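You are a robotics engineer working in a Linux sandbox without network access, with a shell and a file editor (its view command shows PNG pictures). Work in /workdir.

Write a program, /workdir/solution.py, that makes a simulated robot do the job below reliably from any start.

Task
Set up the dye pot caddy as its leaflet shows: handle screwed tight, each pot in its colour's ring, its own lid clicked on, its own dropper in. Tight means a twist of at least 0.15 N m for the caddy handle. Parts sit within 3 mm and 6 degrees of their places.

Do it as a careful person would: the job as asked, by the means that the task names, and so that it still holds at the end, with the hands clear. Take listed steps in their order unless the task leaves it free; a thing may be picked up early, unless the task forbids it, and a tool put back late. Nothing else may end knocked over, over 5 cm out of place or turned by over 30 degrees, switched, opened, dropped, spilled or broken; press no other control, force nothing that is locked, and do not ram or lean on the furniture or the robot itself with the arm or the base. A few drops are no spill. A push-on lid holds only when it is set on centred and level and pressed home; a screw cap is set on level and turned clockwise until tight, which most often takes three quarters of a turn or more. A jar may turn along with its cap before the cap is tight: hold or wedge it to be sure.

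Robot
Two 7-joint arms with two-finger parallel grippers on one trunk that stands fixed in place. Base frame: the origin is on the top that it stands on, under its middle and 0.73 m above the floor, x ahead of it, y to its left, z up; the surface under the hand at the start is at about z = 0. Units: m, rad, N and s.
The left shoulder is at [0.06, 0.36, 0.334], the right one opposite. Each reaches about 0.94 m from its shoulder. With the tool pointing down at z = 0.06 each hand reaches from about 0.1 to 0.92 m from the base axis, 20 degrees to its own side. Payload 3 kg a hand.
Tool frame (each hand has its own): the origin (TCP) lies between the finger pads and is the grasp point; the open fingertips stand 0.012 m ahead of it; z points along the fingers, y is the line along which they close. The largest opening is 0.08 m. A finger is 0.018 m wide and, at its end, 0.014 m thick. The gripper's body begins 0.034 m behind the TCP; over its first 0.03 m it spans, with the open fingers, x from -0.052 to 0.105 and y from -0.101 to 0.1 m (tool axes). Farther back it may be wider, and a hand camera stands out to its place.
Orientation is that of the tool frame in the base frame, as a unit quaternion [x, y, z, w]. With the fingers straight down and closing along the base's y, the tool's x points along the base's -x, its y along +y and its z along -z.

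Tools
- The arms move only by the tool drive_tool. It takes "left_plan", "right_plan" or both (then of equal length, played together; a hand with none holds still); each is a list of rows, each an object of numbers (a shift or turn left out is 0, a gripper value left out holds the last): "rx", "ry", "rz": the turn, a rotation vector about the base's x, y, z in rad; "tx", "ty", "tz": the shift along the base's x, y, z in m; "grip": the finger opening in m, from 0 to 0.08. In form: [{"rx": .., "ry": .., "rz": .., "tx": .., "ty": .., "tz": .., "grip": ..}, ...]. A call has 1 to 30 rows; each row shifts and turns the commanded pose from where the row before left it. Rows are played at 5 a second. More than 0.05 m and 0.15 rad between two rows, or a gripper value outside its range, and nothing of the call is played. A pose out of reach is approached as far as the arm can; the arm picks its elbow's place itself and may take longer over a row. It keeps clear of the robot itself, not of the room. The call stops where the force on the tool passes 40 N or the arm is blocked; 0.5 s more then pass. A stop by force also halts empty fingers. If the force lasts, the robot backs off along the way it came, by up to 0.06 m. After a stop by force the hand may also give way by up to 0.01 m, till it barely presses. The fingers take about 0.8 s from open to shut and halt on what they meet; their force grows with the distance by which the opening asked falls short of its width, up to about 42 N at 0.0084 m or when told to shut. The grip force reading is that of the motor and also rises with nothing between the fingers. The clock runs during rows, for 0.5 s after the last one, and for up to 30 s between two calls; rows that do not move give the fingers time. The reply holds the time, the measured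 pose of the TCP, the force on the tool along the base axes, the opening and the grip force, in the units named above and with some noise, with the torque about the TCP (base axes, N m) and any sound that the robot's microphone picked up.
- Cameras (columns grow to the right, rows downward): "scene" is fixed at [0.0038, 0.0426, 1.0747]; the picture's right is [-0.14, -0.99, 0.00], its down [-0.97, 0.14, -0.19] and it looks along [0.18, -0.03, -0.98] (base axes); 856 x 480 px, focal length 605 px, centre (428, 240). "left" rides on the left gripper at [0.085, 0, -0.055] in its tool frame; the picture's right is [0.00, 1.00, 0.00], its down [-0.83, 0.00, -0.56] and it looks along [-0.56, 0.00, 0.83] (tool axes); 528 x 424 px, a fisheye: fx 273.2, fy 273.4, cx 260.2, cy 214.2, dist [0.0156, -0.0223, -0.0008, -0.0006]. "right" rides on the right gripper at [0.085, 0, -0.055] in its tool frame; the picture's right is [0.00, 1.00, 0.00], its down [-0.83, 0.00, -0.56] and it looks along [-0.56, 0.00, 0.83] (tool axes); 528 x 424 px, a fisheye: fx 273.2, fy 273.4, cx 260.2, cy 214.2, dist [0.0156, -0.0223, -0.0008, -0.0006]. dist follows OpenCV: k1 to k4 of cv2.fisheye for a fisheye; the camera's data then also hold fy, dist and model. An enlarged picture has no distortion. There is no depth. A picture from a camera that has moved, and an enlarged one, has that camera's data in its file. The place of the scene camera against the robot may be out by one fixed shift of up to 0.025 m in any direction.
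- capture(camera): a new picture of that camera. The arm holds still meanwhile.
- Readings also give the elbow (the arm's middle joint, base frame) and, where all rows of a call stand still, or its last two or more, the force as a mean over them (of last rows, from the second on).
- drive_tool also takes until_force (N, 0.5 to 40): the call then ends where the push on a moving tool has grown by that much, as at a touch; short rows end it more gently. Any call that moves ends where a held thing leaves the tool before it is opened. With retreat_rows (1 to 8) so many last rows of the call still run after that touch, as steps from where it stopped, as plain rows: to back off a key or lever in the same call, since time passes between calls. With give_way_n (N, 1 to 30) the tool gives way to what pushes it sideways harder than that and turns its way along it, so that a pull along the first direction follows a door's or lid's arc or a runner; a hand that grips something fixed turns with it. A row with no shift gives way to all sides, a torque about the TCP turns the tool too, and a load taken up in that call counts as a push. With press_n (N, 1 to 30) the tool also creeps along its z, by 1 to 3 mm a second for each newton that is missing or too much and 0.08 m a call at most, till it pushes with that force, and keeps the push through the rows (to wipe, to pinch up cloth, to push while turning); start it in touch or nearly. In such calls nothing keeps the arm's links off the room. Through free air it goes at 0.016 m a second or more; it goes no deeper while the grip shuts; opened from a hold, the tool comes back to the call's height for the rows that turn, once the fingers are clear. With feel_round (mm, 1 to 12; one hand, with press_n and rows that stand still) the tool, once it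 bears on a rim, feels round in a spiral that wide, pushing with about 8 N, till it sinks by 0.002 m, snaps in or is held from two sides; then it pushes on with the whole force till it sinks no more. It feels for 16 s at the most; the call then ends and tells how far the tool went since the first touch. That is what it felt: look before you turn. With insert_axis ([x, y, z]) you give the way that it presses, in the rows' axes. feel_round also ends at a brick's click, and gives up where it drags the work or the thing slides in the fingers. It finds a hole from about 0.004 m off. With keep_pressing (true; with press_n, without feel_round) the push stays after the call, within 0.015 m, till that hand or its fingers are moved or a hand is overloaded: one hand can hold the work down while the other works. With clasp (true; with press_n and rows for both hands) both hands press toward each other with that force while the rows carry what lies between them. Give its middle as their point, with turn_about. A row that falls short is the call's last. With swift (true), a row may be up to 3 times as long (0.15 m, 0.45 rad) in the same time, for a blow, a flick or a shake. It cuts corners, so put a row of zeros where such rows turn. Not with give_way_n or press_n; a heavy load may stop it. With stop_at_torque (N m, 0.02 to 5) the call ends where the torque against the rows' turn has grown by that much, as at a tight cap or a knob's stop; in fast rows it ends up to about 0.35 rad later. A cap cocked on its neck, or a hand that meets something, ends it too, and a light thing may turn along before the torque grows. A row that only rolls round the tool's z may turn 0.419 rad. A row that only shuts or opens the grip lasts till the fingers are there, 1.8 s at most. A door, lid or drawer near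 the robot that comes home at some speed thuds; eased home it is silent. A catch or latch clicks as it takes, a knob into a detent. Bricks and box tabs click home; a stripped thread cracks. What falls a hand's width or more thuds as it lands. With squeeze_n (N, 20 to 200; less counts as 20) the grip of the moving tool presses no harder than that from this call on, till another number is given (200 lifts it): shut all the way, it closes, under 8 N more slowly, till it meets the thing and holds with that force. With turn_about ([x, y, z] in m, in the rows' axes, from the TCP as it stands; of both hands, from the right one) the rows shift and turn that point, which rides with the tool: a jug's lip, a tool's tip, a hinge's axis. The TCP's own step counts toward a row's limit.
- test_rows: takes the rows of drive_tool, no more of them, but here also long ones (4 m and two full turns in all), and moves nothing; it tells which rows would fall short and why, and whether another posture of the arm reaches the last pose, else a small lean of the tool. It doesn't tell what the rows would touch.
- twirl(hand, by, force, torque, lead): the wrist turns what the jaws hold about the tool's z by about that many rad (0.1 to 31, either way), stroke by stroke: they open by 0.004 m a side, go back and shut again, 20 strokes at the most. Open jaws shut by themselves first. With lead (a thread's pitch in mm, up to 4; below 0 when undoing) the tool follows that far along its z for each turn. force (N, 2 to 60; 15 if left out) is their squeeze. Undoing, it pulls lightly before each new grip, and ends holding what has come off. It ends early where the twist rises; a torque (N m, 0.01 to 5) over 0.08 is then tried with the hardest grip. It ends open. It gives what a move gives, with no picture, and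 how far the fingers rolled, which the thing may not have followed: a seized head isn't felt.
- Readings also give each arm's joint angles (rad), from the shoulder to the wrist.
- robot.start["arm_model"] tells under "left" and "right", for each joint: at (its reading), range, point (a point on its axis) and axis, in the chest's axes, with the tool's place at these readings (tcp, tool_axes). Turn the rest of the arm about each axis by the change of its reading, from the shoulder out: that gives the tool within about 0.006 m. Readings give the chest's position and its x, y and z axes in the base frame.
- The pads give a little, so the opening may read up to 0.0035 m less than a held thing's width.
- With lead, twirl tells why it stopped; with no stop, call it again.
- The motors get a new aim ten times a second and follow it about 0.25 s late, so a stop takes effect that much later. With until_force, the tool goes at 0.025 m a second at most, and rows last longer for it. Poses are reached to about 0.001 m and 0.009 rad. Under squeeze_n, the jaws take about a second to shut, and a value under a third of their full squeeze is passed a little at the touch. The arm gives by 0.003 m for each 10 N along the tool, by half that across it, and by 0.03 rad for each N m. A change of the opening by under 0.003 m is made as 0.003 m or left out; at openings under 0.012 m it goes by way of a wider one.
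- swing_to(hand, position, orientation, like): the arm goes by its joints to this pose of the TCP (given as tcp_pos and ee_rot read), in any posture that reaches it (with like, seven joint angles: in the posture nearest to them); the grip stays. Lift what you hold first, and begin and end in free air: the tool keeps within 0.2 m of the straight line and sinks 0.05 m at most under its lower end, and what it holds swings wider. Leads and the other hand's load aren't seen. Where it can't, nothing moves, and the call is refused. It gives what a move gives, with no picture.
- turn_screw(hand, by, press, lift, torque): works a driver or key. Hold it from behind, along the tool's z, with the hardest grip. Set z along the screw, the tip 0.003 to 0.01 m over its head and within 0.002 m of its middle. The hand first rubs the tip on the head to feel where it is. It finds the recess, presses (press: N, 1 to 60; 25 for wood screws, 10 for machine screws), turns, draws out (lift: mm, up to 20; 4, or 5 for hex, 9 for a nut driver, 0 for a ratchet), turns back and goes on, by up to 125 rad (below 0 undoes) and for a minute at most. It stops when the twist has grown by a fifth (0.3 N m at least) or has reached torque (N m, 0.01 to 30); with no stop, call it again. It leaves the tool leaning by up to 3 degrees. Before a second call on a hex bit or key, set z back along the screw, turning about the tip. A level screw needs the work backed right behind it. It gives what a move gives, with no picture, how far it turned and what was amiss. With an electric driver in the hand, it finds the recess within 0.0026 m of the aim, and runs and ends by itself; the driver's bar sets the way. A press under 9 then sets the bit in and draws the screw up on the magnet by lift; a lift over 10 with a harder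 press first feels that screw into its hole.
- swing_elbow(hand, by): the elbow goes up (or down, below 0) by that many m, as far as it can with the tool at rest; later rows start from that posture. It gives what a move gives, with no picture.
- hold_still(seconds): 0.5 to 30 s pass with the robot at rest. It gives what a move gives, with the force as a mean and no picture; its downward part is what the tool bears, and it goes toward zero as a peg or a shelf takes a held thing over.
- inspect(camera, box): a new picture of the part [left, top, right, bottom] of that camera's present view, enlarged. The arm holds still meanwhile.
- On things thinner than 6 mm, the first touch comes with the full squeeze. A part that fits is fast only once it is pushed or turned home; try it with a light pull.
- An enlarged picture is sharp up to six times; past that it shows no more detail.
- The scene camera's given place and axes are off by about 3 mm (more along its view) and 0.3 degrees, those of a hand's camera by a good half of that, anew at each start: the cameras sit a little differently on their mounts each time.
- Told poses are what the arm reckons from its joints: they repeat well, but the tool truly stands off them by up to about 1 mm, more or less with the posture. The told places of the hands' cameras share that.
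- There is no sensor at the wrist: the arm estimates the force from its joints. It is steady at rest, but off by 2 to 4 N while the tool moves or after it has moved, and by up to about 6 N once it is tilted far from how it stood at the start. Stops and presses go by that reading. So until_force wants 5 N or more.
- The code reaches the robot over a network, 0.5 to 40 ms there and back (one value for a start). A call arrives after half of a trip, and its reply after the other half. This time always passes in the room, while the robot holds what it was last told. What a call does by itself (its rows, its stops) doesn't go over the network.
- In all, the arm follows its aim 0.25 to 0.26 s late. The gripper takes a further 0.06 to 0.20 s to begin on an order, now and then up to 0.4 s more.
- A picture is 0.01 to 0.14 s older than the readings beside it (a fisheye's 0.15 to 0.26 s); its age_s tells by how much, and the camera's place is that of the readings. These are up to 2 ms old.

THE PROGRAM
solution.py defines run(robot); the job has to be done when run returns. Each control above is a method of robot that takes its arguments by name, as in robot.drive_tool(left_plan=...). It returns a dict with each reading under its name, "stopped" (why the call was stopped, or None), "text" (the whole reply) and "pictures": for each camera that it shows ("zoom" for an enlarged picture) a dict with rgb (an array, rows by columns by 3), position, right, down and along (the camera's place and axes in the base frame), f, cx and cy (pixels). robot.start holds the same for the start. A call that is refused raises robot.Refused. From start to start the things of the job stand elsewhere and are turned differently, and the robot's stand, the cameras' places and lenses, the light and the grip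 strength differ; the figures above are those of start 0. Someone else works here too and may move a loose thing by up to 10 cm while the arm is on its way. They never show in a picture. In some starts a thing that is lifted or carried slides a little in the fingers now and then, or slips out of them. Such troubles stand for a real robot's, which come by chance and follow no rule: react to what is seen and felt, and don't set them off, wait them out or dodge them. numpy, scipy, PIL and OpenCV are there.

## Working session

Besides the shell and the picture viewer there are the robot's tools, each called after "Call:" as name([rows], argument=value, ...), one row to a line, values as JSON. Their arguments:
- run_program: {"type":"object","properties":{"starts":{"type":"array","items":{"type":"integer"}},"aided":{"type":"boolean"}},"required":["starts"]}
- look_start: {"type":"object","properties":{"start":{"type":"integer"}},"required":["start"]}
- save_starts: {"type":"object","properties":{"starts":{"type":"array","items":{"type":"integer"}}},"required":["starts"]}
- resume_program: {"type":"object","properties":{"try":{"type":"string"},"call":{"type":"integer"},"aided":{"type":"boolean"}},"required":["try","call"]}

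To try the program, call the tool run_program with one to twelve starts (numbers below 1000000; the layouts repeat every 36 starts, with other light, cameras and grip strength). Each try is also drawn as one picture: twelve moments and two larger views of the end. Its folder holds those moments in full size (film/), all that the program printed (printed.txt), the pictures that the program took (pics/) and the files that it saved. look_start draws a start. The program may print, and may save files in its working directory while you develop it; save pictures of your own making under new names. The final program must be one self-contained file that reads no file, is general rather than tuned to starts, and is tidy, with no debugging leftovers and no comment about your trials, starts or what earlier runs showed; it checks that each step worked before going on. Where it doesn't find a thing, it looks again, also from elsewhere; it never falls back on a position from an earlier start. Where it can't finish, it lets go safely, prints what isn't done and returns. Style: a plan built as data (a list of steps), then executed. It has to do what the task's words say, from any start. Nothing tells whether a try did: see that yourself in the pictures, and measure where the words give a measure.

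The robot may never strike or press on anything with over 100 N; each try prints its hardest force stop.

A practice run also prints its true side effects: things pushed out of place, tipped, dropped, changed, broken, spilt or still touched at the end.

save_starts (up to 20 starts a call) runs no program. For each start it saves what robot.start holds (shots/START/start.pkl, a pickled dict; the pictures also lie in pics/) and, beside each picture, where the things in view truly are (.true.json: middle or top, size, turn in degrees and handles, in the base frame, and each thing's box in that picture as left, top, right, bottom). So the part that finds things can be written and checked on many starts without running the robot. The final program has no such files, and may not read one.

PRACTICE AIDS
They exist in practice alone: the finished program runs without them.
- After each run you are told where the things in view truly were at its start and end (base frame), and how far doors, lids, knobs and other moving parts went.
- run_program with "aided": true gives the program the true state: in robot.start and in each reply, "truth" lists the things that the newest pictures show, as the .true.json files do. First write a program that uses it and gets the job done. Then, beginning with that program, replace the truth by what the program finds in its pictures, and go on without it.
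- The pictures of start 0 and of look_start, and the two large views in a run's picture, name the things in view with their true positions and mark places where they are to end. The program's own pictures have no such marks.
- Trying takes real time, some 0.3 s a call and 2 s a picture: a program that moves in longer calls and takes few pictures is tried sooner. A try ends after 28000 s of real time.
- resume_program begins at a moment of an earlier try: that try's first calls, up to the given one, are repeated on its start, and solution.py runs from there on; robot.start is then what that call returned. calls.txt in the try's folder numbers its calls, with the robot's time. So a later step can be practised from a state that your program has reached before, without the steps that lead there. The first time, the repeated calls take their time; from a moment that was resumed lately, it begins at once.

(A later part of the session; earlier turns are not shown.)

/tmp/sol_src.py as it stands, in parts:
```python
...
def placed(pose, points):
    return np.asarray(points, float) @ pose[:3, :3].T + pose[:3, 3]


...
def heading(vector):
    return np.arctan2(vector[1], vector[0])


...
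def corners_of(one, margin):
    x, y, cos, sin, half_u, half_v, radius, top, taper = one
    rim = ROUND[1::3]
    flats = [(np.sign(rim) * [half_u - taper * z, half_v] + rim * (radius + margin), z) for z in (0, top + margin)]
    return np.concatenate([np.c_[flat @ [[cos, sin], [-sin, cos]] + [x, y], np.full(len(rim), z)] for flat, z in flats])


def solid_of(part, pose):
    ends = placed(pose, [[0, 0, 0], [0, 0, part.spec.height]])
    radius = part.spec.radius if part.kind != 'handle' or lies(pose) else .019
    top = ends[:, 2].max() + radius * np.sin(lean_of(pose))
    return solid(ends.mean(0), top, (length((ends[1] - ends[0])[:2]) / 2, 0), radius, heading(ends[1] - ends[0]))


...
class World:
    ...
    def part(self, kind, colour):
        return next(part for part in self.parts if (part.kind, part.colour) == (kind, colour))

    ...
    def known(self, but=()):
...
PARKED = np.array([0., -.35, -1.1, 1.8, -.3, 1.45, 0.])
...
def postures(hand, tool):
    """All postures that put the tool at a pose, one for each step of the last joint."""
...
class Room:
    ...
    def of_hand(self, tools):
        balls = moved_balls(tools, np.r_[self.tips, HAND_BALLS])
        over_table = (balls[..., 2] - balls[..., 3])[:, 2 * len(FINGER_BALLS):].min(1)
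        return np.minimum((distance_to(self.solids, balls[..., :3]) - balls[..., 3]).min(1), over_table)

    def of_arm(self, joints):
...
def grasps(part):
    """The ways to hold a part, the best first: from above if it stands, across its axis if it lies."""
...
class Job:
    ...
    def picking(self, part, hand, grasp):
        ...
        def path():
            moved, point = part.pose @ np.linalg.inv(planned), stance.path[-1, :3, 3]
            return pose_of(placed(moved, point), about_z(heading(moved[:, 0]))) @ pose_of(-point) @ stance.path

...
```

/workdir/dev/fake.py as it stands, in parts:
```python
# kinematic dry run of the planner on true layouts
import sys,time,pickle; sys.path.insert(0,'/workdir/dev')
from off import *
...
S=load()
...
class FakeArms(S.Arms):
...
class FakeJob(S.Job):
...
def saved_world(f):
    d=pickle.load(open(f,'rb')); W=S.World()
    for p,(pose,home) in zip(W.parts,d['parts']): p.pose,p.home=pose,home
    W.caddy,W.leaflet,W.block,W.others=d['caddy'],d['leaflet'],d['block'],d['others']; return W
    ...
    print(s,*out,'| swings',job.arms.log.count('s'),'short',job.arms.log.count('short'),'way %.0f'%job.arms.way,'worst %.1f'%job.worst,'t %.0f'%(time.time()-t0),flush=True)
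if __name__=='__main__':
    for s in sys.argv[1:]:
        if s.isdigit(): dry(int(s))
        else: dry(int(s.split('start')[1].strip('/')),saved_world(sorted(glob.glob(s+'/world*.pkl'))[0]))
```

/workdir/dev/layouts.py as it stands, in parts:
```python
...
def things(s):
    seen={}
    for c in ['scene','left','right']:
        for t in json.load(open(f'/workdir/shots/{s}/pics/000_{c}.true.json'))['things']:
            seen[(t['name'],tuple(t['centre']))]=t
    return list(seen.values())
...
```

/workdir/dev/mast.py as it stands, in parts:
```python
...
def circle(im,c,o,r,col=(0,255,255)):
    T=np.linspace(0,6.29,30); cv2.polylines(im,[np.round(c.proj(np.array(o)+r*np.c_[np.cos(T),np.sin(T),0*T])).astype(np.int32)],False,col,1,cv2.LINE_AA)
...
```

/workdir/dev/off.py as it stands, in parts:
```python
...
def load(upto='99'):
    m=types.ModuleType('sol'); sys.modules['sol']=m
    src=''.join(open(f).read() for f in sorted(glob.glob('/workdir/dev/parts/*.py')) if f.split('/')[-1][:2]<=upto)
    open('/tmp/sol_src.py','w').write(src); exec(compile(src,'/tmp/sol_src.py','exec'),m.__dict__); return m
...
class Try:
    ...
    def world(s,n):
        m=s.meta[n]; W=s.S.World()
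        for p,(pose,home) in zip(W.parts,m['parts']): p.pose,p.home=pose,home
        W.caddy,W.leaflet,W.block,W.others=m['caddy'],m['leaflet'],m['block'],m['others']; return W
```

Call:
run_program(starts=[115,119,120,127,137,142,118,112,139,143,123,117], aided=true)

```text
start 115: the program ran to its end; ended at 38 s after 31 calls; force stops 0; side effects: none; picture: runs/024_start115/film.png
truly, at the start (base frame, m): pot caddy middle [0.289, 0.104, 0.019], turned 12.0 degrees; dye pot middle [0.451, -0.253, 0.029], turned 119.0 degrees; dropper middle [0.462, 0.257, 0.058], turned -92.0 degrees; dye pot middle [0.339, 0.405, 0.029], turned 62.0 degrees; dropper middle [0.463, 0.352, 0.058], turned -92.0 degrees; dye pot middle [0.381, -0.09, 0.029], turned 96.0 degrees; dropper middle [0.46, 0.209, 0.058], turned -92.0 degrees; dye pot middle [0.647, 0.271, 0.029], turned 21.0 degrees; dropper middle [0.462, 0.307, 0.058], turned -92.0 degrees; caddy handle middle [0.428, -0.388, 0.02], turned -11.0 degrees; pot lid middle [0.464, 0.09, 0.011], turned -132.0 degrees; pot lid middle [0.239, -0.226, 0.011], turned 66.0 degrees; pot lid middle [0.327, 0.304, 0.011], turned 89.0 degrees; pot lid middle [0.209, -0.392, 0.011], turned 46.0 degrees; dye pot caddy leaflet middle [0.617, -0.026, 0.133], turned -90.0 degrees; dropper block middle [0.461, 0.281, 0.02], turned -92.0 degrees
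truly, at the end (base frame, m): pot caddy middle [0.289, 0.104, 0.019], turned 12.0 degrees; dye pot middle [0.451, -0.253, 0.029], turned 119.0 degrees; dropper middle [0.462, 0.257, 0.058], turned -92.0 degrees; dye pot middle [0.339, 0.405, 0.029], turned 62.0 degrees; dropper middle [0.463, 0.352, 0.058], turned -92.0 degrees; dye pot middle [0.381, -0.09, 0.029], turned 96.0 degrees; dropper middle [0.46, 0.209, 0.058], turned -92.0 degrees; dye pot middle [0.647, 0.271, 0.029], turned 21.0 degrees; dropper middle [0.462, 0.307, 0.058], turned -92.0 degrees; caddy handle middle [0.428, -0.388, 0.02], turned -11.0 degrees; pot lid middle [0.464, 0.09, 0.011], turned -132.0 degrees; pot lid middle [0.239, -0.226, 0.011], turned 66.0 degrees; pot lid middle [0.327, 0.304, 0.011], turned 89.0 degrees; pot lid middle [0.209, -0.392, 0.011], turned 46.0 degrees; dye pot caddy leaflet middle [0.617, -0.026, 0.133], turned -90.0 degrees
The caddy is set up.

start 119: the program ran to its end; ended at 38 s after 30 calls; force stops 0; side effects: none; picture: runs/024_start119/film.png
truly, at the start (base frame, m): pot caddy middle [0.353, -0.092, 0.019], turned -91.0 degrees; dye pot middle [0.419, -0.31, 0.029], turned -168.0 degrees; dropper middle [0.401, 0.107, 0.058], turned -83.0 degrees; dye pot middle [0.324, 0.353, 0.029], turned 8.0 degrees; dropper middle [0.388, 0.2, 0.058], turned -83.0 degrees; dye pot middle [0.31, -0.29, 0.029], turned 50.0 degrees; dropper middle [0.406, 0.059, 0.058], turned -83.0 degrees; dye pot middle [0.575, 0.125, 0.029], turned 11.0 degrees; dropper middle [0.394, 0.156, 0.058], turned -83.0 degrees; caddy handle middle [0.501, -0.473, 0.02], turned 115.0 degrees; pot lid middle [0.127, 0.153, 0.011], turned 116.0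 degrees; pot lid middle [0.208, -0.444, 0.011], turned -5.0 degrees; pot lid middle [0.155, 0.013, 0.011], turned 177.0 degrees; pot lid middle [0.125, -0.107, 0.011], turned 85.0 degrees; dye pot caddy leaflet middle [0.574, -0.137, 0.133], turned -91.0 degrees; dropper block middle [0.396, 0.13, 0.02], turned -83.0 degrees
truly, at the end (base frame, m): pot caddy middle [0.353, -0.092, 0.019], turned -91.0 degrees; dye pot middle [0.419, -0.31, 0.029], turned -168.0 degrees; dropper middle [0.401, 0.107, 0.058], turned -83.0 degrees; dye pot middle [0.324, 0.353, 0.029], turned 8.0 degrees; dropper middle [0.388, 0.2, 0.058], turned -83.0 degrees; dye pot middle [0.31, -0.29, 0.029], turned 50.0 degrees; dropper middle [0.406, 0.059, 0.058], turned -83.0 degrees; dye pot middle [0.575, 0.125, 0.029], turned 11.0 degrees; dropper middle [0.394, 0.156, 0.058], turned -83.0 degrees; caddy handle middle [0.501, -0.473, 0.02], turned 115.0 degrees; pot lid middle [0.127, 0.153, 0.011], turned 116.0 degrees; pot lid middle [0.208, -0.444, 0.011], turned -5.0 degrees; pot lid middle [0.155, 0.013, 0.011], turned 177.0 degrees; pot lid middle [0.125, -0.107, 0.011], turned 85.0 degrees; dye pot caddy leaflet middle [0.574, -0.137, 0.133], turned -91.0 degrees; dropper block middle [0.396, 0.13, 0.02], turned -83.0 degrees
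The caddy is set up.

start 120: the program ran to its end; ended at 37 s after 31 calls; force stops 0; side effects: none; picture: runs/024_start120/film.png
truly, at the start (base frame, m): pot caddy middle [0.387, -0.014, 0.019], turned -82.0 degrees; dye pot middle [0.442, -0.221, 0.029], turned 29.0 degrees; dropper middle [0.428, 0.205, 0.058], turned -111.0 degrees; dropper middle [0.461, 0.294, 0.058], turned -111.0 degrees; dye pot middle [0.302, -0.178, 0.029], turned 154.0 degrees; dropper middle [0.41, 0.16, 0.058], turned -111.0 degrees; dye pot middle [0.249, 0.168, 0.029], turned 161.0 degrees; dropper middle [0.445, 0.252, 0.058], turned -111.0 degrees; caddy handle middle [0.162, -0.228, 0.02], turned -42.0 degrees; pot lid middle [0.172, 0.065, 0.011], turned 29.0 degrees; pot lid middle [0.334, -0.272, 0.011], turned 53.0 degrees; pot lid middle [0.245, 0.393, 0.011], turned 80.0 degrees; pot lid middle [0.325, -0.373, 0.011], turned -148.0 degrees; dye pot caddy leaflet middle [0.625, -0.05, 0.133], turned -90.0 degrees; dropper block middle [0.435, 0.228, 0.02], turned -111.0 degrees
truly, at the end (base frame, m): pot caddy middle [0.387, -0.014, 0.019], turned -82.0 degrees; dye pot middle [0.442, -0.221, 0.029], turned 29.0 degrees; dropper middle [0.428, 0.205, 0.058], turned -111.0 degrees; dye pot middle [0.112, 0.187, 0.029], turned 55.0 degrees; dropper middle [0.461, 0.294, 0.058], turned -111.0 degrees; dye pot middle [0.302, -0.178, 0.029], turned 154.0 degrees; dropper middle [0.41, 0.16, 0.058], turned -111.0 degrees; dye pot middle [0.249, 0.168, 0.029], turned 161.0 degrees; dropper middle [0.445, 0.252, 0.058], turned -111.0 degrees; caddy handle middle [0.162, -0.228, 0.02], turned -42.0 degrees; pot lid middle [0.172, 0.065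, 0.011], turned 29.0 degrees; pot lid middle [0.334, -0.272, 0.011], turned 53.0 degrees; pot lid middle [0.245, 0.393, 0.011], turned 80.0 degrees; pot lid middle [0.325, -0.373, 0.011], turned -148.0 degrees; dye pot caddy leaflet middle [0.625, -0.05, 0.133], turned -90.0 degrees
The caddy is set up.

start 127: the program ran to its end; ended at 37 s after 31 calls; force stops 0; side effects: none; picture: runs/024_start127/film.png
truly, at the start (base frame, m): pot caddy middle [0.243, -0.09, 0.019], turned -85.0 degrees; dye pot middle [0.44, -0.395, 0.029], turned -18.0 degrees; dropper middle [0.402, 0.01, 0.058], turned -93.0 degrees; dye pot middle [0.294, 0.119, 0.029], turned -155.0 degrees; dropper middle [0.406, 0.104, 0.058], turned -93.0 degrees; dye pot middle [0.43, -0.303, 0.029], turned 8.0 degrees; dropper middle [0.4, -0.039, 0.058], turned -93.0 degrees; dye pot middle [0.072, 0.132, 0.029], turned 58.0 degrees; dropper middle [0.404, 0.059, 0.058], turned -93.0 degrees; caddy handle middle [0.434, -0.207, 0.02], turned 174.0 degrees; pot lid middle [0.233, -0.267, 0.011], turned 41.0 degrees; pot lid middle [0.279, -0.448, 0.011], turned 116.0 degrees; pot lid middle [0.172, 0.169, 0.011], turned 144.0 degrees; pot lid middle [0.178, -0.419, 0.011], turned -34.0 degrees; dye pot caddy leaflet middle [0.624, -0.11, 0.133], turned -90.0 degrees; dropper block middle [0.402, 0.034, 0.02], turned -93.0 degrees
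truly, at the end (base frame, m): pot caddy middle [0.243, -0.09, 0.019], turned -85.0 degrees; dye pot middle [0.44, -0.395, 0.029], turned -18.0 degrees; dropper middle [0.402, 0.01, 0.058], turned -93.0 degrees; dye pot middle [0.294, 0.119, 0.029], turned -155.0 degrees; dropper middle [0.406, 0.104, 0.058], turned -93.0 degrees; dye pot middle [0.43, -0.303, 0.029], turned 8.0 degrees; dropper middle [0.4, -0.039, 0.058], turned -93.0 degrees; dye pot middle [0.072, 0.132, 0.029], turned 58.0 degrees; dropper middle [0.404, 0.059, 0.058], turned -93.0 degrees; caddy handle middle [0.434, -0.207, 0.02], turned 174.0 degrees; pot lid middle [0.233, -0.267, 0.011], turned 41.0 degrees; pot lid middle [0.279, -0.448, 0.011], turned 116.0 degrees; pot lid middle [0.172, 0.169, 0.011], turned 144.0 degrees; pot lid middle [0.178, -0.419, 0.011], turned -34.0 degrees; dropper block middle [0.402, 0.034, 0.02], turned -93.0 degrees; dye pot caddy leaflet middle [0.624, -0.11, 0.133], turned -90.0 degrees
The caddy is set up.

start 137: the program ran to its end; ended at 36 s after 31 calls; force stops 0; side effects: none; picture: runs/024_start137/film.png
truly, at the start (base frame, m): pot caddy middle [0.312, 0.057, 0.019], turned -84.0 degrees; dye pot middle [0.302, -0.122, 0.029], turned 0.0 degrees; dropper middle [0.376, 0.26, 0.058], turned -98.0 degrees; dye pot middle [0.225, 0.331, 0.029], turned -154.0 degrees; dropper middle [0.388, 0.354, 0.058], turned -98.0 degrees; dye pot middle [0.285, -0.227, 0.029], turned -77.0 degrees; dropper middle [0.369, 0.213, 0.058], turned -98.0 degrees; dye pot middle [0.145, 0.241, 0.029], turned 119.0 degrees; dropper middle [0.382, 0.31, 0.058], turned -98.0 degrees; caddy handle middle [0.424, -0.193, 0.02],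 turned -41.0 degrees; pot lid middle [0.509, 0.355, 0.011], turned -105.0 degrees; pot lid middle [0.217, -0.331, 0.011], turned 90.0 degrees; pot lid middle [0.137, 0.101, 0.011], turned 65.0 degrees; pot lid middle [0.022, -0.155, 0.011], turned 162.0 degrees; dye pot caddy leaflet middle [0.574, 0.04, 0.133], turned -90.0 degrees; dropper block middle [0.378, 0.284, 0.02], turned -98.0 degrees
truly, at the end (base frame, m): pot caddy middle [0.312, 0.057, 0.019], turned -84.0 degrees; dye pot middle [0.302, -0.122, 0.029], turned 0.0 degrees; dropper middle [0.376, 0.26, 0.058], turned -98.0 degrees; dye pot middle [0.225, 0.331, 0.029], turned -154.0 degrees; dropper middle [0.388, 0.354, 0.058], turned -98.0 degrees; dye pot middle [0.285, -0.227, 0.029], turned -77.0 degrees; dropper middle [0.369, 0.213, 0.058], turned -98.0 degrees; dye pot middle [0.145, 0.241, 0.029], turned 119.0 degrees; dropper middle [0.382, 0.31, 0.058], turned -98.0 degrees; caddy handle middle [0.424, -0.193, 0.02], turned -41.0 degrees; pot lid middle [0.509, 0.355, 0.011], turned -105.0 degrees; pot lid middle [0.217, -0.331, 0.011], turned 90.0 degrees; pot lid middle [0.137, 0.101, 0.011], turned 65.0 degrees; pot lid middle [0.022, -0.155, 0.011], turned 162.0 degrees; dye pot caddy leaflet middle [0.574, 0.04, 0.133], turned -90.0 degrees
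The caddy is set up.

start 142: the program ran to its end; ended at 39 s after 31 calls; force stops 0; side effects: none; picture: runs/024_start142/film.png
truly, at the start (base frame, m): pot caddy middle [0.362, -0.123, 0.019], turned -86.0 degrees; dye pot middle [0.4, -0.469, 0.029], turned 165.0 degrees; dropper middle [0.471, 0.116, 0.058], turned -94.0 degrees; dropper middle [0.476, 0.211, 0.058], turned -94.0 degrees; dye pot middle [0.307, 0.034, 0.029], turned -77.0 degrees; dropper middle [0.467, 0.068, 0.058], turned -94.0 degrees; dye pot middle [0.209, 0.064, 0.029], turned -62.0 degrees; dropper middle [0.474, 0.166, 0.058], turned -94.0 degrees; caddy handle middle [0.226, -0.365, 0.02], turned -93.0 degrees; pot lid middle [0.297, 0.155, 0.011], turned 109.0 degrees; pot lid middle [0.484, -0.393, 0.011], turned 97.0 degrees; pot lid middle [0.249, 0.248, 0.011], turned -165.0 degrees; pot lid middle [0.374, -0.312, 0.011], turned 178.0 degrees; dye pot caddy leaflet middle [0.625, -0.093, 0.133], turned -89.0 degrees; dropper block middle [0.471, 0.14, 0.02], turned -94.0 degrees
truly, at the end (base frame, m): pot caddy middle [0.362, -0.123, 0.019], turned -86.0 degrees; dye pot middle [0.4, -0.469, 0.029], turned 165.0 degrees; dropper middle [0.471, 0.116, 0.058], turned -94.0 degrees; dye pot middle [0.117, 0.196, 0.029], turned -69.0 degrees; dropper middle [0.476, 0.211, 0.058], turned -94.0 degrees; dye pot middle [0.307, 0.034, 0.029], turned -77.0 degrees; dropper middle [0.467, 0.068, 0.058], turned -94.0 degrees; dye pot middle [0.209, 0.064, 0.029], turned -62.0 degrees; dropper middle [0.474, 0.166, 0.058], turned -94.0 degrees; caddy handle middle [0.226, -0.365, 0.02], turned -93.0 degrees; pot lid middle [0.297, 0.155, 0.011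], turned 109.0 degrees; pot lid middle [0.484, -0.393, 0.011], turned 97.0 degrees; pot lid middle [0.249, 0.248, 0.011], turned -165.0 degrees; pot lid middle [0.374, -0.312, 0.011], turned 178.0 degrees; dye pot caddy leaflet middle [0.625, -0.093, 0.133], turned -89.0 degrees; dropper block middle [0.471, 0.14, 0.02], turned -94.0 degrees
The caddy is set up.

start 118: the program ran to its end; ended at 36 s after 31 calls; force stops 0; side effects: none; picture: runs/024_start118/film.png
truly, at the start (base frame, m): pot caddy middle [0.266, 0.155, 0.019], turned -76.0 degrees; dye pot middle [0.231, -0.131, 0.029], turned -76.0 degrees; dropper middle [0.42, 0.361, 0.058], turned -87.0 degrees; dye pot middle [0.534, 0.446, 0.029], turned 34.0 degrees; dropper middle [0.413, 0.455, 0.058], turned -87.0 degrees; dye pot middle [0.078, -0.185, 0.029], turned -98.0 degrees; dropper middle [0.423, 0.312, 0.058], turned -87.0 degrees; dye pot middle [0.327, 0.355, 0.029], turned -44.0 degrees; dropper middle [0.416, 0.41, 0.058], turned -87.0 degrees; caddy handle middle [0.428, 0.017, 0.02], turned 92.0 degrees; pot lid middle [0.249, 0.498, 0.011], turned -169.0 degrees; pot lid middle [0.501, -0.191, 0.011], turned -17.0 degrees; pot lid middle [0.06, 0.235, 0.011], turned 105.0 degrees; pot lid middle [0.244, -0.041, 0.011], turned -104.0 degrees; dye pot caddy leaflet middle [0.574, 0.14, 0.133], turned -90.0 degrees; dropper block middle [0.417, 0.384, 0.02], turned -87.0 degrees
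truly, at the end (base frame, m): pot caddy middle [0.266, 0.155, 0.019], turned -76.0 degrees; dye pot middle [0.231, -0.131, 0.029], turned -76.0 degrees; dropper middle [0.42, 0.361, 0.058], turned -87.0 degrees; dye pot middle [0.534, 0.446, 0.029], turned 34.0 degrees; dropper middle [0.413, 0.455, 0.058], turned -87.0 degrees; dye pot middle [0.078, -0.185, 0.029], turned -98.0 degrees; dropper middle [0.423, 0.312, 0.058], turned -87.0 degrees; dye pot middle [0.327, 0.355, 0.029], turned -44.0 degrees; dropper middle [0.416, 0.41, 0.058], turned -87.0 degrees; caddy handle middle [0.428, 0.017, 0.02], turned 92.0 degrees; pot lid middle [0.249, 0.498, 0.011], turned -169.0 degrees; pot lid middle [0.501, -0.191, 0.011], turned -17.0 degrees; pot lid middle [0.06, 0.235, 0.011], turned 105.0 degrees; pot lid middle [0.244, -0.041, 0.011], turned -104.0 degrees; plunger middle [0.37, -0.375, 0.063], turned 90.0 degrees; catch tray middle [0.24, -0.36, 0.013], turned -84.0 degrees
The caddy is set up.

start 112: the program ran to its end; ended at 38 s after 31 calls; force stops 0; side effects: none; picture: runs/024_start112/film.png
truly, at the start (base frame, m): pot caddy middle [0.204, -0.062, 0.019], turned 102.0 degrees; dye pot middle [0.403, -0.151, 0.029], turned 174.0 degrees; dropper middle [0.426, 0.099, 0.058], turned -94.0 degrees; dye pot middle [0.323, 0.295, 0.029], turned 143.0 degrees; dropper middle [0.431, 0.194, 0.058], turned -94.0 degrees; dye pot middle [0.458, -0.447, 0.029], turned -124.0 degrees; dropper middle [0.422, 0.051, 0.058], turned -94.0 degrees; dye pot middle [0.556, 0.178, 0.029], turned -83.0 degrees; dropper middle [0.428, 0.149, 0.058], turned -94.0 degrees; caddy handle middle [0.325, -0.345, 0.02], turned 77.0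 degrees; pot lid middle [0.41, -0.071, 0.011], turned -93.0 degrees; pot lid middle [0.433, -0.295, 0.011], turned 156.0 degrees; pot lid middle [0.216, 0.185, 0.011], turned -54.0 degrees; pot lid middle [0.35, -0.518, 0.011], turned 145.0 degrees; dye pot caddy leaflet middle [0.617, -0.13, 0.133], turned -88.0 degrees; dropper block middle [0.426, 0.123, 0.02], turned -94.0 degrees
truly, at the end (base frame, m): pot caddy middle [0.204, -0.062, 0.019], turned 102.0 degrees; dye pot middle [0.403, -0.151, 0.029], turned 174.0 degrees; dropper middle [0.426, 0.099, 0.058], turned -94.0 degrees; dye pot middle [0.323, 0.295, 0.029], turned 143.0 degrees; dropper middle [0.431, 0.194, 0.058], turned -94.0 degrees; dye pot middle [0.458, -0.447, 0.029], turned -124.0 degrees; dropper middle [0.422, 0.051, 0.058], turned -94.0 degrees; dye pot middle [0.556, 0.178, 0.029], turned -83.0 degrees; dropper middle [0.428, 0.149, 0.058], turned -94.0 degrees; caddy handle middle [0.325, -0.345, 0.02], turned 77.0 degrees; pot lid middle [0.41, -0.071, 0.011], turned -93.0 degrees; pot lid middle [0.433, -0.295, 0.011], turned 156.0 degrees; pot lid middle [0.216, 0.185, 0.011], turned -54.0 degrees; pot lid middle [0.35, -0.518, 0.011], turned 145.0 degrees; dye pot caddy leaflet middle [0.617, -0.13, 0.133], turned -88.0 degrees; dropper block middle [0.426, 0.123, 0.02], turned -94.0 degrees
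The caddy is set up.

start 139: the program ran to its end; ended at 36 s after 30 calls; force stops 0; side effects: none; picture: runs/024_start139/film.png
truly, at the start (base frame, m): pot caddy middle [0.378, -0.039, 0.019], turned -73.0 degrees; dropper middle [0.465, 0.178, 0.058], turned -98.0 degrees; dye pot middle [0.548, 0.357, 0.029], turned -27.0 degrees; dropper middle [0.477, 0.272, 0.058], turned -98.0 degrees; dye pot middle [0.189, -0.283, 0.029], turned 178.0 degrees; dropper middle [0.458, 0.131, 0.058], turned -98.0 degrees; dye pot middle [0.446, 0.391, 0.029], turned -173.0 degrees; dropper middle [0.471, 0.228, 0.058], turned -98.0 degrees; caddy handle middle [0.524, -0.331, 0.02], turned 46.0 degrees; pot lid middle [0.235, 0.146, 0.011], turned -106.0 degrees; pot lid middle [0.322, -0.26, 0.011], turned 26.0 degrees; pot lid middle [0.211, 0.365, 0.011], turned -83.0 degrees; pot lid middle [0.284, -0.362, 0.011], turned 2.0 degrees; dye pot caddy leaflet middle [0.624, -0.01, 0.133], turned -90.0 degrees; dropper block middle [0.467, 0.202, 0.02], turned -98.0 degrees
truly, at the end (base frame, m): pot caddy middle [0.378, -0.039, 0.019], turned -73.0 degrees; dye pot middle [0.128, -0.076, 0.029], turned -163.0 degrees; dropper middle [0.465, 0.178, 0.058], turned -98.0 degrees; dye pot middle [0.548, 0.357, 0.029], turned -27.0 degrees; dropper middle [0.477, 0.272, 0.058], turned -98.0 degrees; dye pot middle [0.189, -0.283, 0.029], turned 178.0 degrees; dropper middle [0.458, 0.131, 0.058], turned -98.0 degrees; dye pot middle [0.446, 0.391, 0.029], turned -173.0 degrees; dropper middle [0.471, 0.228, 0.058], turned -98.0 degrees; caddy handle middle [0.524, -0.331, 0.02], turned 46.0 degrees; pot lid middle [0.235, 0.146,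 0.011], turned -106.0 degrees; pot lid middle [0.322, -0.26, 0.011], turned 26.0 degrees; pot lid middle [0.211, 0.365, 0.011], turned -83.0 degrees; pot lid middle [0.284, -0.362, 0.011], turned 2.0 degrees; dye pot caddy leaflet middle [0.624, -0.01, 0.133], turned -90.0 degrees
The caddy is set up.

start 143: the program ran to its end; ended at 40 s after 32 calls; force stops 0; side effects: none; picture: runs/024_start143/film.png
truly, at the start (base frame, m): pot caddy middle [0.241, -0.026, 0.019], turned -163.0 degrees; dye pot middle [0.616, -0.233, 0.029], turned -7.0 degrees; dropper middle [0.438, 0.262, 0.058], turned -99.0 degrees; dye pot middle [0.314, 0.161, 0.029], turned -18.0 degrees; dropper middle [0.451, 0.356, 0.058], turned -99.0 degrees; dye pot middle [0.444, 0.064, 0.029], turned -39.0 degrees; dropper middle [0.43, 0.215, 0.058], turned -99.0 degrees; dye pot middle [0.144, 0.191, 0.029], turned 23.0 degrees; dropper middle [0.445, 0.312, 0.058], turned -99.0 degrees; caddy handle middle [0.369, -0.202, 0.02], turned 7.0 degrees; pot lid middle [0.234, 0.308, 0.011], turned -114.0 degrees; pot lid middle [0.572, 0.357, 0.011], turned 17.0 degrees; pot lid middle [0.296, -0.365, 0.011], turned -122.0 degrees; dye pot caddy leaflet middle [0.615, 0.078, 0.133], turned -92.0 degrees; dropper block middle [0.44, 0.287, 0.02], turned -99.0 degrees
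truly, at the end (base frame, m): pot caddy middle [0.241, -0.026, 0.019], turned -163.0 degrees; dropper middle [0.438, 0.262, 0.058], turned -99.0 degrees; dye pot middle [0.314, 0.161, 0.029], turned -18.0 degrees; dropper middle [0.451, 0.356, 0.058], turned -99.0 degrees; dye pot middle [0.444, 0.064, 0.029], turned -39.0 degrees; dropper middle [0.43, 0.215, 0.058], turned -99.0 degrees; dye pot middle [0.144, 0.191, 0.029], turned 23.0 degrees; dropper middle [0.445, 0.312, 0.058], turned -99.0 degrees; caddy handle middle [0.369, -0.202, 0.02], turned 7.0 degrees; pot lid middle [0.234, 0.308, 0.011], turned -114.0 degrees; pot lid middle [0.103, -0.238, 0.011], turned -81.0 degrees; pot lid middle [0.572, 0.357, 0.011], turned 17.0 degrees; pot lid middle [0.296, -0.365, 0.011], turned -122.0 degrees; dye pot caddy leaflet middle [0.615, 0.078, 0.133], turned -92.0 degrees
The caddy is set up.

start 123: the program ran to its end; ended at 36 s after 30 calls; force stops 0; side effects: none; picture: runs/024_start123/film.png
truly, at the start (base frame, m): pot caddy middle [0.283, 0.094, 0.019], turned -98.0 degrees; dye pot middle [0.347, -0.099, 0.029], turned 2.0 degrees; dropper middle [0.394, 0.301, 0.058], turned -93.0 degrees; dye pot middle [0.542, 0.407, 0.029], turned -45.0 degrees; dropper middle [0.398, 0.395, 0.058], turned -93.0 degrees; dye pot middle [0.08, 0.099, 0.029], turned 50.0 degrees; dropper middle [0.392, 0.252, 0.058], turned -93.0 degrees; dye pot middle [0.297, 0.386, 0.029], turned -6.0 degrees; dropper middle [0.396, 0.35, 0.058], turned -93.0 degrees; caddy handle middle [0.326, -0.241, 0.02], turned 86.0 degrees; pot lid middle [0.294, 0.262, 0.011], turned -26.0 degrees; pot lid middle [0.151, -0.082, 0.011], turned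 -120.0 degrees; pot lid middle [0.326, 0.52, 0.011], turned -121.0 degrees; pot lid middle [0.264, -0.089, 0.011], turned -28.0 degrees; dye pot caddy leaflet middle [0.541, 0.073, 0.133], turned -89.0 degrees; dropper block middle [0.394, 0.325, 0.02], turned -93.0 degrees
truly, at the end (base frame, m): pot caddy middle [0.283, 0.094, 0.019], turned -98.0 degrees; dye pot middle [0.347, -0.099, 0.029], turned 2.0 degrees; dropper middle [0.394, 0.301, 0.058], turned -93.0 degrees; dye pot middle [0.542, 0.407, 0.029], turned -45.0 degrees; dropper middle [0.398, 0.395, 0.058], turned -93.0 degrees; dye pot middle [0.08, 0.099, 0.029], turned 50.0 degrees; dropper middle [0.392, 0.252, 0.058], turned -93.0 degrees; dye pot middle [0.297, 0.386, 0.029], turned -6.0 degrees; dropper middle [0.396, 0.35, 0.058], turned -93.0 degrees; caddy handle middle [0.326, -0.241, 0.02], turned 86.0 degrees; pot lid middle [0.294, 0.262, 0.011], turned -26.0 degrees; pot lid middle [0.151, -0.082, 0.011], turned -120.0 degrees; pot lid middle [0.326, 0.52, 0.011], turned -121.0 degrees; pot lid middle [0.264, -0.089, 0.011], turned -28.0 degrees; dye pot caddy leaflet middle [0.541, 0.073, 0.133], turned -89.0 degrees; plunger middle [0.37, -0.425, 0.063], turned 90.0 degrees
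The caddy is set up.

start 117: the program ran to its end; ended at 37 s after 31 calls; force stops 0; side effects: none; picture: runs/024_start117/film.png
truly, at the start (base frame, m): pot caddy middle [0.385, 0.132, 0.019], turned -178.0 degrees; dye pot middle [0.305, -0.049, 0.029], turned -14.0 degrees; dropper middle [0.468, 0.33, 0.058], turned -96.0 degrees; dye pot middle [0.146, 0.157, 0.029], turned -177.0 degrees; dropper middle [0.476, 0.424, 0.058], turned -96.0 degrees; dye pot middle [0.358, -0.198, 0.029], turned -180.0 degrees; dropper middle [0.464, 0.282, 0.058], turned -96.0 degrees; dye pot middle [0.219, 0.265, 0.029], turned -61.0 degrees; dropper middle [0.472, 0.379, 0.058], turned -96.0 degrees; caddy handle middle [0.44, -0.057, 0.02], turned 100.0 degrees; pot lid middle [0.137, 0.057, 0.011], turned 105.0 degrees; pot lid middle [0.078, -0.195, 0.011], turned 96.0 degrees; pot lid middle [0.355, 0.465, 0.011], turned -112.0 degrees; pot lid middle [0.143, -0.085, 0.011], turned -78.0 degrees; dropper block middle [0.469, 0.354, 0.02], turned -96.0 degrees; white two-by-three brick middle [0.353, 0.751, 0.012], turned 88.0 degrees
truly, at the end (base frame, m): pot caddy middle [0.385, 0.132, 0.019], turned -178.0 degrees; dye pot middle [0.305, -0.049, 0.029], turned -14.0 degrees; dropper middle [0.468, 0.33, 0.058], turned -96.0 degrees; dye pot middle [0.146, 0.157, 0.029], turned -177.0 degrees; dropper middle [0.476, 0.424, 0.058], turned -96.0 degrees; dye pot middle [0.358, -0.198, 0.029], turned -180.0 degrees; dropper middle [0.464, 0.282, 0.058], turned -96.0 degrees; dye pot middle [0.219, 0.265, 0.029], turned -61.0 degrees; dropper middle [0.472, 0.379, 0.058], turned -96.0 degrees; caddy handle middle [0.44, -0.057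, 0.02], turned 100.0 degrees; pot lid middle [0.137, 0.057, 0.011], turned 105.0 degrees; pot lid middle [0.078, -0.195, 0.011], turned 96.0 degrees; pot lid middle [0.355, 0.465, 0.011], turned -112.0 degrees; pot lid middle [0.143, -0.085, 0.011], turned -78.0 degrees; catch tray middle [0.29, -0.41, 0.013], turned -84.0 degrees
The caddy is set up.
```

```bash
cd /workdir && cat > dev/plotw.py <<'EOF'
# top view of saved worlds
import sys; sys.path.insert(0,'/workdir/dev')
from fake import *
COL={'red':(0,0,220),'yellow':(0,200,230),'green':(0,170,0),'blue':(220,60,0),'wood':(40,110,170)}
def top(W,title,k=380):
    im=np.full((int(1.0*k),int(1.6*k),3),255,np.uint8)
    px=lambda p:(int((.8-p[1])*k),int((.8-p[0])*k))
    for one in W.others+S.ROBOT_STAND+([W.block] if W.block else [])+W.known(W.parts):
        c=S.corners_of(one,0)[:16]; g=int(230-min(one[7],.3)*600)
        cv2.polylines(im,[np.int32([px(p) for p in c])],True,(g,g,g),1)
    for p in W.parts:
        if p.pose is not None:
            c=S.corners_of(S.solid_of(p,p.pose),0)[:16]
            (cv2.fillPoly(im,[np.int32([px(q) for q in c])],COL[p.colour]) if p.kind!='lid' else cv2.polylines(im,[np.int32([px(q) for q in c])],True,COL[p.colour],2))
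            if p.kind=='handle': cv2.circle(im,px(S.placed(p.pose,S.UP*.119)),3,(0,0,0),-1)
    cv2.putText(im,title,(5,15),0,.5,(0,0,0)); return im
if __name__=='__main__':
    ims=[top(saved_world(sorted(glob.glob(r+'/world*.pkl'))[0]),r) for r in sys.argv[1:]]
    while len(ims)%2: ims.append(ims[0]*0)
    cv2.imwrite('/workdir/view/w.png',np.vstack([np.hstack(ims[i:i+2]) for i in range(0,len(ims),2)]))
EOF
python dev/plotw.py runs/024_start{115,119,120,127,137,142} 
for s in 115 119 120 127 137 142 118 112 139 143 123 117; do grep -c None runs/024_start$s/log.txt; done | xargs
(OMP_NUM_THREADS=1 python dev/fake.py runs/024_start{115,119,120,127,137,142} > /tmp/fa.txt 2>&1 &) ; OMP_NUM_THREADS=1 python dev/fake.py runs/024_start{118,112,139,143,123,117} > /tmp/fb.txt 2>&1; cat /tmp/fa.txt /tmp/fb.txt
```

```text
0 0 0 0 0 0 0 0 0 0 0 0
115 r+45,l-0 r+10 r-10 r-10 l-20 r+10 l+20 l+20 [blue lid [ 0.21 -0.39]: [] the blue lid cannot be taken so that it fits its place] r-0 r-10 r+0 r-10 | swings 68 short 0 way 55 worst 2.6 t 40
119 r-25,r+10 r+10 r-10 l-10 l-20 r+10 r+40,r+20 r-10 l-10 l+0 l-0 l-0 l-0 | swings 78 short 0 way 62 worst 2.4 t 41
120 [handle [ 0.11 -0.18]: ['pot:r+10', 'lid:l+0', 'NONE', 'NONE'] the handle cannot be taken so that it fits its place] l-10 r-10 r+10 r-10 r+10 r-10 r-10 l-10 l-0 l+0 l-0 l+0 | swings 70 short 0 way 49 worst 1.3 t 49
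127 l+25,l+0 r+10 r+10 r+10 r+0,l-10 l-0 l-20 r+0 r+50,l-10 l+0 l+0 l+0 l-0 | swings 82 short 0 way 63 worst 4.2 t 58
137 l-25R-15,NONE,r-0 r+10 r-10 r+20 r-20 l-10 l-20 r-10 r+50,r-10 r-0 r-10 r-0 r-10 | swings 72 short 5 way 62 worst 5.0 t 36
118 l-0R30,r+35R15,r-0 r-10 l-10 r+40 r-10 l+20 l-10 l+50,r+0 r-10 r-10 l+10 r-0 l+20 | swings 96 short 0 way 81 worst 5.5 t 51
112 r+35,l+0 l+10 r-0 r+10 r+10 l-10 l+0 r-10 r-20 l-0 l-0 l-0 l-10 | swings 71 short 0 way 63 worst 2.8 t 43
139 r-25,r-0 l-10 l+10 l-20 l+10 r-10 r+20 r-20 l-10 l-0 l+0 l-0 l-0 | swings 73 short 0 way 55 worst 3.0 t 30
143 r+35,r+0 r-10 l+10 l+10 r+10 r-10 r+50,l+20 l-10 l-0 l+0 l+0 l+0 l-0 | swings 76 short 0 way 57 worst 6.2 t 36
123 r+35,r-0 r+10 l-10 r-20 r+10 r+0 l-10 l-10,r+10 r+10 r-0 l+0 r-0 r-10 | swings 83 short 0 way 66 worst 2.0 t 45
117 r+35,r+0 r-10 r-10 r+10 r-10 r-10 l-10 l+10 l-0 l+0 l-0 l+0 l-0 | swings 62 short 0 way 44 worst 2.2 t 30
```

View /workdir/view/w.png

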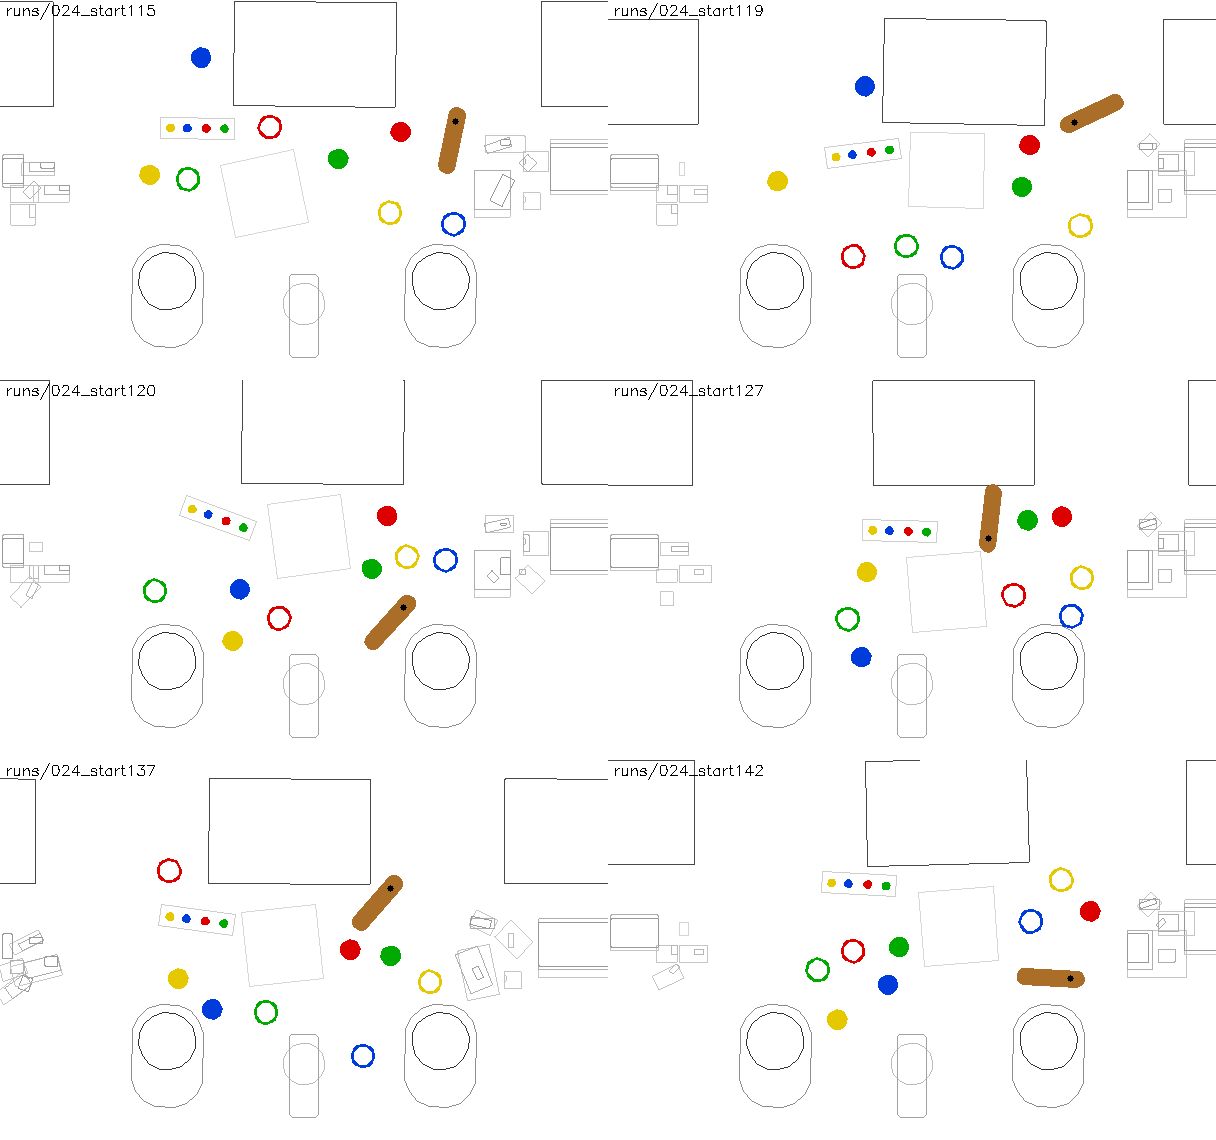

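```bash
cd /workdir && cat /tmp/fa.txt | tail -1; cat > dev/why.py <<'EOF'
import sys; sys.path.insert(0,'/workdir/dev')
from fake import *
def job_for(r):
    s=int(r.split('start')[1].strip('/'))
    start=pickle.load(open(f'/workdir/shots/{s%36}/start.pkl','rb'))
    class R: pass
    R.start=start; job=FakeJob(R); job.arms=FakeArms(start); job.arms.job=job; job.notes=[]; job.worst=0
    job.world=saved_world(sorted(glob.glob(r+'/world*.pkl'))[0]); job.arms.q={h:S.PARKED.copy() for h in S.HANDS}
    return job
def best(job,part,hand,tools,opening):
    room=job.room(hand,opening,[part]); out=[]
    hc=room.of_hand(tools)
    for T,c in zip(tools,hc):
        if c<-.03: continue
        q=S.postures(hand,T)
        if len(q):
            q=q[::3]; a=room.of_arm(q); k=np.argmax(a); out.append((a[k],c,np.degrees(S.heading(T[:,1]))-90,q[k]))
    return hc.max(),sorted(out,key=lambda o:-o[0])
if __name__=='__main__':
    np.set_printoptions(precision=2,suppress=True)
    job=job_for(sys.argv[1]); part=job.world.part(sys.argv[2],sys.argv[3])
    for p in job.world.parts:
        if p is part or p.kind==part.kind: break
        p.home=True
    for g in S.grasps(part):
        for hand in S.HANDS:
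            hc,o=best(job,part,hand,g.tools,g.opening); T=g.tools[0]
            if o: print(hand[0],'tilt %.0f pen %.1f h %.3f'%(np.degrees(np.arctan2(T[2,0],-T[2,2])),g.penalty,(np.linalg.inv(part.pose)@T)[2,3]),'handmax %.3f'%hc,'n ik',len(o),'best arm %.3f hand %.3f yaw %.0f'%o[0][:3],o[0][3],'stances',len(job.picking(part,hand,g)))
EOF
python dev/why.py runs/024_start115 lid blue
```

```text
137 l-25R-15,NONE,r-0 r+10 r-10 r+20 r-20 l-10 l-20 r-10 r+50,r-10 r-0 r-10 r-0 r-10 | swings 72 short 5 way 62 worst 5.0 t 36
l tilt 0 pen 0.0 h 0.025 handmax -0.001 n ik 17 best arm -0.014 hand -0.001 yaw -188 [-2.32 -1.52 -1.95  0.99 -1.31  1.28 -1.51] stances 0
l tilt -10 pen 0.4 h 0.026 handmax 0.004 n ik 10 best arm -0.001 hand -0.001 yaw -188 [ 0.87  1.49  1.09  0.88 -1.01  1.27 -1.66] stances 0
r tilt -10 pen 0.4 h 0.026 handmax 0.004 n ik 11 best arm 0.004 hand 0.004 yaw -195 [ 0.15  0.36 -0.72  2.96 -1.94 -0.2  -1.51] stances 0
l tilt 10 pen 0.4 h 0.026 handmax -0.008 n ik 13 best arm -0.017 hand -0.017 yaw -218 [ 0.9   1.26  0.78  1.19 -1.08  0.96 -1.93] stances 0
r tilt 10 pen 0.4 h 0.026 handmax -0.008 n ik 7 best arm -0.008 hand -0.008 yaw -60 [-0.78  0.33  0.73  2.94  2.19 -0.09 -1.21] stances 0
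l tilt -20 pen 0.9 h 0.027 handmax -0.009 n ik 7 best arm -0.019 hand -0.019 yaw -135 [ 1.27  1.05  0.08  1.3   0.38  0.66 -1.33] stances 0
r tilt -20 pen 0.9 h 0.027 handmax -0.009 n ik 6 best arm -0.019 hand -0.019 yaw -135 [ 1.03  0.7  -1.12  2.89 -1.98 -0.4  -2.02] stances 0
l tilt 20 pen 0.9 h 0.027 handmax -0.011 n ik 12 best arm -0.019 hand -0.019 yaw 45 [1.26 1.05 0.1  1.3  0.36 0.65 1.82] stances 0
r tilt 20 pen 0.9 h 0.027 handmax -0.011 n ik 6 best arm -0.011 hand -0.011 yaw -60 [-1.3   0.65  0.99  2.82  2.19 -0.38 -1.48] stances 0
l tilt -30 pen 1.3 h 0.027 handmax -0.014 n ik 3 best arm -0.014 hand -0.014 yaw -135 [ 1.46  1.05 -0.2   1.31  1.    0.73 -1.72] stances 0
r tilt -30 pen 1.3 h 0.027 handmax -0.014 n ik 4 best arm -0.014 hand -0.014 yaw -202 [-1.93  0.66  1.13  2.99 -1.11  0.86 -2.32] stances 0
l tilt 30 pen 1.3 h 0.027 handmax -0.008 n ik 3 best arm -0.014 hand -0.014 yaw 45 [ 1.44  1.05 -0.17  1.31  0.97  0.72  1.43] stances 0
r tilt 30 pen 1.3 h 0.027 handmax -0.008 n ik 7 best arm -0.012 hand -0.009 yaw -38 [-2.55  1.63  1.07  2.96 -1.61  1.78  1.13] stances 0
l tilt -40 pen 1.7 h 0.027 handmax -0.009 n ik 6 best arm -0.009 hand -0.009 yaw -135 [ 1.4   1.04 -0.14  1.33  1.2   0.75 -1.93] stances 0
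r tilt -40 pen 1.7 h 0.027 handmax -0.009 n ik 9 best arm -0.009 hand -0.009 yaw -135 [-1.81  1.6   1.15  2.93 -1.71  2.16 -2.71] stances 0
l tilt 40 pen 1.7 h 0.027 handmax -0.009 n ik 6 best arm -0.009 hand -0.009 yaw 45 [ 1.37  1.04 -0.1   1.34  1.17  0.73  1.22] stances 0
r tilt 40 pen 1.7 h 0.027 handmax -0.009 n ik 15 best arm -0.009 hand -0.009 yaw 45 [-1.78  1.53  1.17  2.93 -1.68  2.1   0.44] stances 0
l tilt 50 pen 2.2 h 0.027 handmax -0.004 n ik 5 best arm -0.004 hand -0.004 yaw 45 [1.14 1.06 0.19 1.35 1.15 0.68 1.07] stances 0
r tilt 50 pen 2.2 h 0.027 handmax -0.004 n ik 9 best arm -0.004 hand -0.004 yaw 45 [ 1.77  0.86 -0.95  2.9   0.77  0.89 -0.97] stances 0
```

```bash
cd /workdir && python - <<'EOF'
import sys; sys.path.insert(0,'dev')
from why import *
np.set_printoptions(precision=3,suppress=True,linewidth=150)
job=job_for('runs/024_start115')
for o in job.world.others:
    if -.7<o[1]<0 and o[0]<.5: print(np.array(o))
for t in things(7):
    if t['centre'][1]<-.4: print(t['name'],t['centre'],t['size'],t['yaw'])
T=Try(S,'024_start115'); print({n:(m['hand'],m['tool'][:3,3].round(2)) for n,m in T.meta.items()})
ims=[T.pic(n).rgb[...,::-1] for n,m in T.meta.items() if m['hand']=='right']
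cv2.imwrite('view/a.png',np.vstack([np.hstack(ims[:2]),np.hstack(ims[2:4])]))
EOF
```

```text
[ 0.42  -0.53   0.     1.     0.05   0.02   0.003  0.055  0.   ]
[ 0.417 -0.511  0.949  0.316  0.009  0.032  0.003  0.095  0.   ]
[ 0.425 -0.53   1.     0.     0.005  0.01   0.003  0.13   0.   ]
[ 0.29  -0.495  1.    -0.     0.06   0.045  0.003  0.055  0.   ]
[ 0.27  -0.6    1.     0.     0.02   0.02   0.003  0.055  0.   ]
[ 0.3   -0.495  1.    -0.     0.05   0.045  0.003  0.095  0.   ]
[ 0.275 -0.58  -1.     0.     0.005  0.     0.003  0.06   0.   ]
[ 0.299 -0.522  0.447  0.894  0.016  0.036  0.003  0.13   0.   ]
[ 0.375 -0.61   0.     1.     0.03   0.025  0.003  0.055  0.   ]
[ 0.37  -0.59   0.707  0.707  0.014  0.014  0.003  0.095  0.   ]
[ 0.375 -0.58  -1.     0.     0.005  0.     0.003  0.1    0.   ]
{8: ('left', array([0.4 , 0.54, 0.32])), 11: ('left', array([0.48, 0.34, 0.33])), 14: ('left', array([0.44, 0.04, 0.35])), 17: ('left', array([0.3 , 0.1 , 0.33])), 22: ('right', array([ 0.4 , -0.54,  0.32])), 25: ('right', array([ 0.48, -0.34,  0.33])), 28: ('right', array([ 0.44, -0.04,  0.35])), 31: ('right', array([ 0.3 , -0.1 ,  0.33]))}
```

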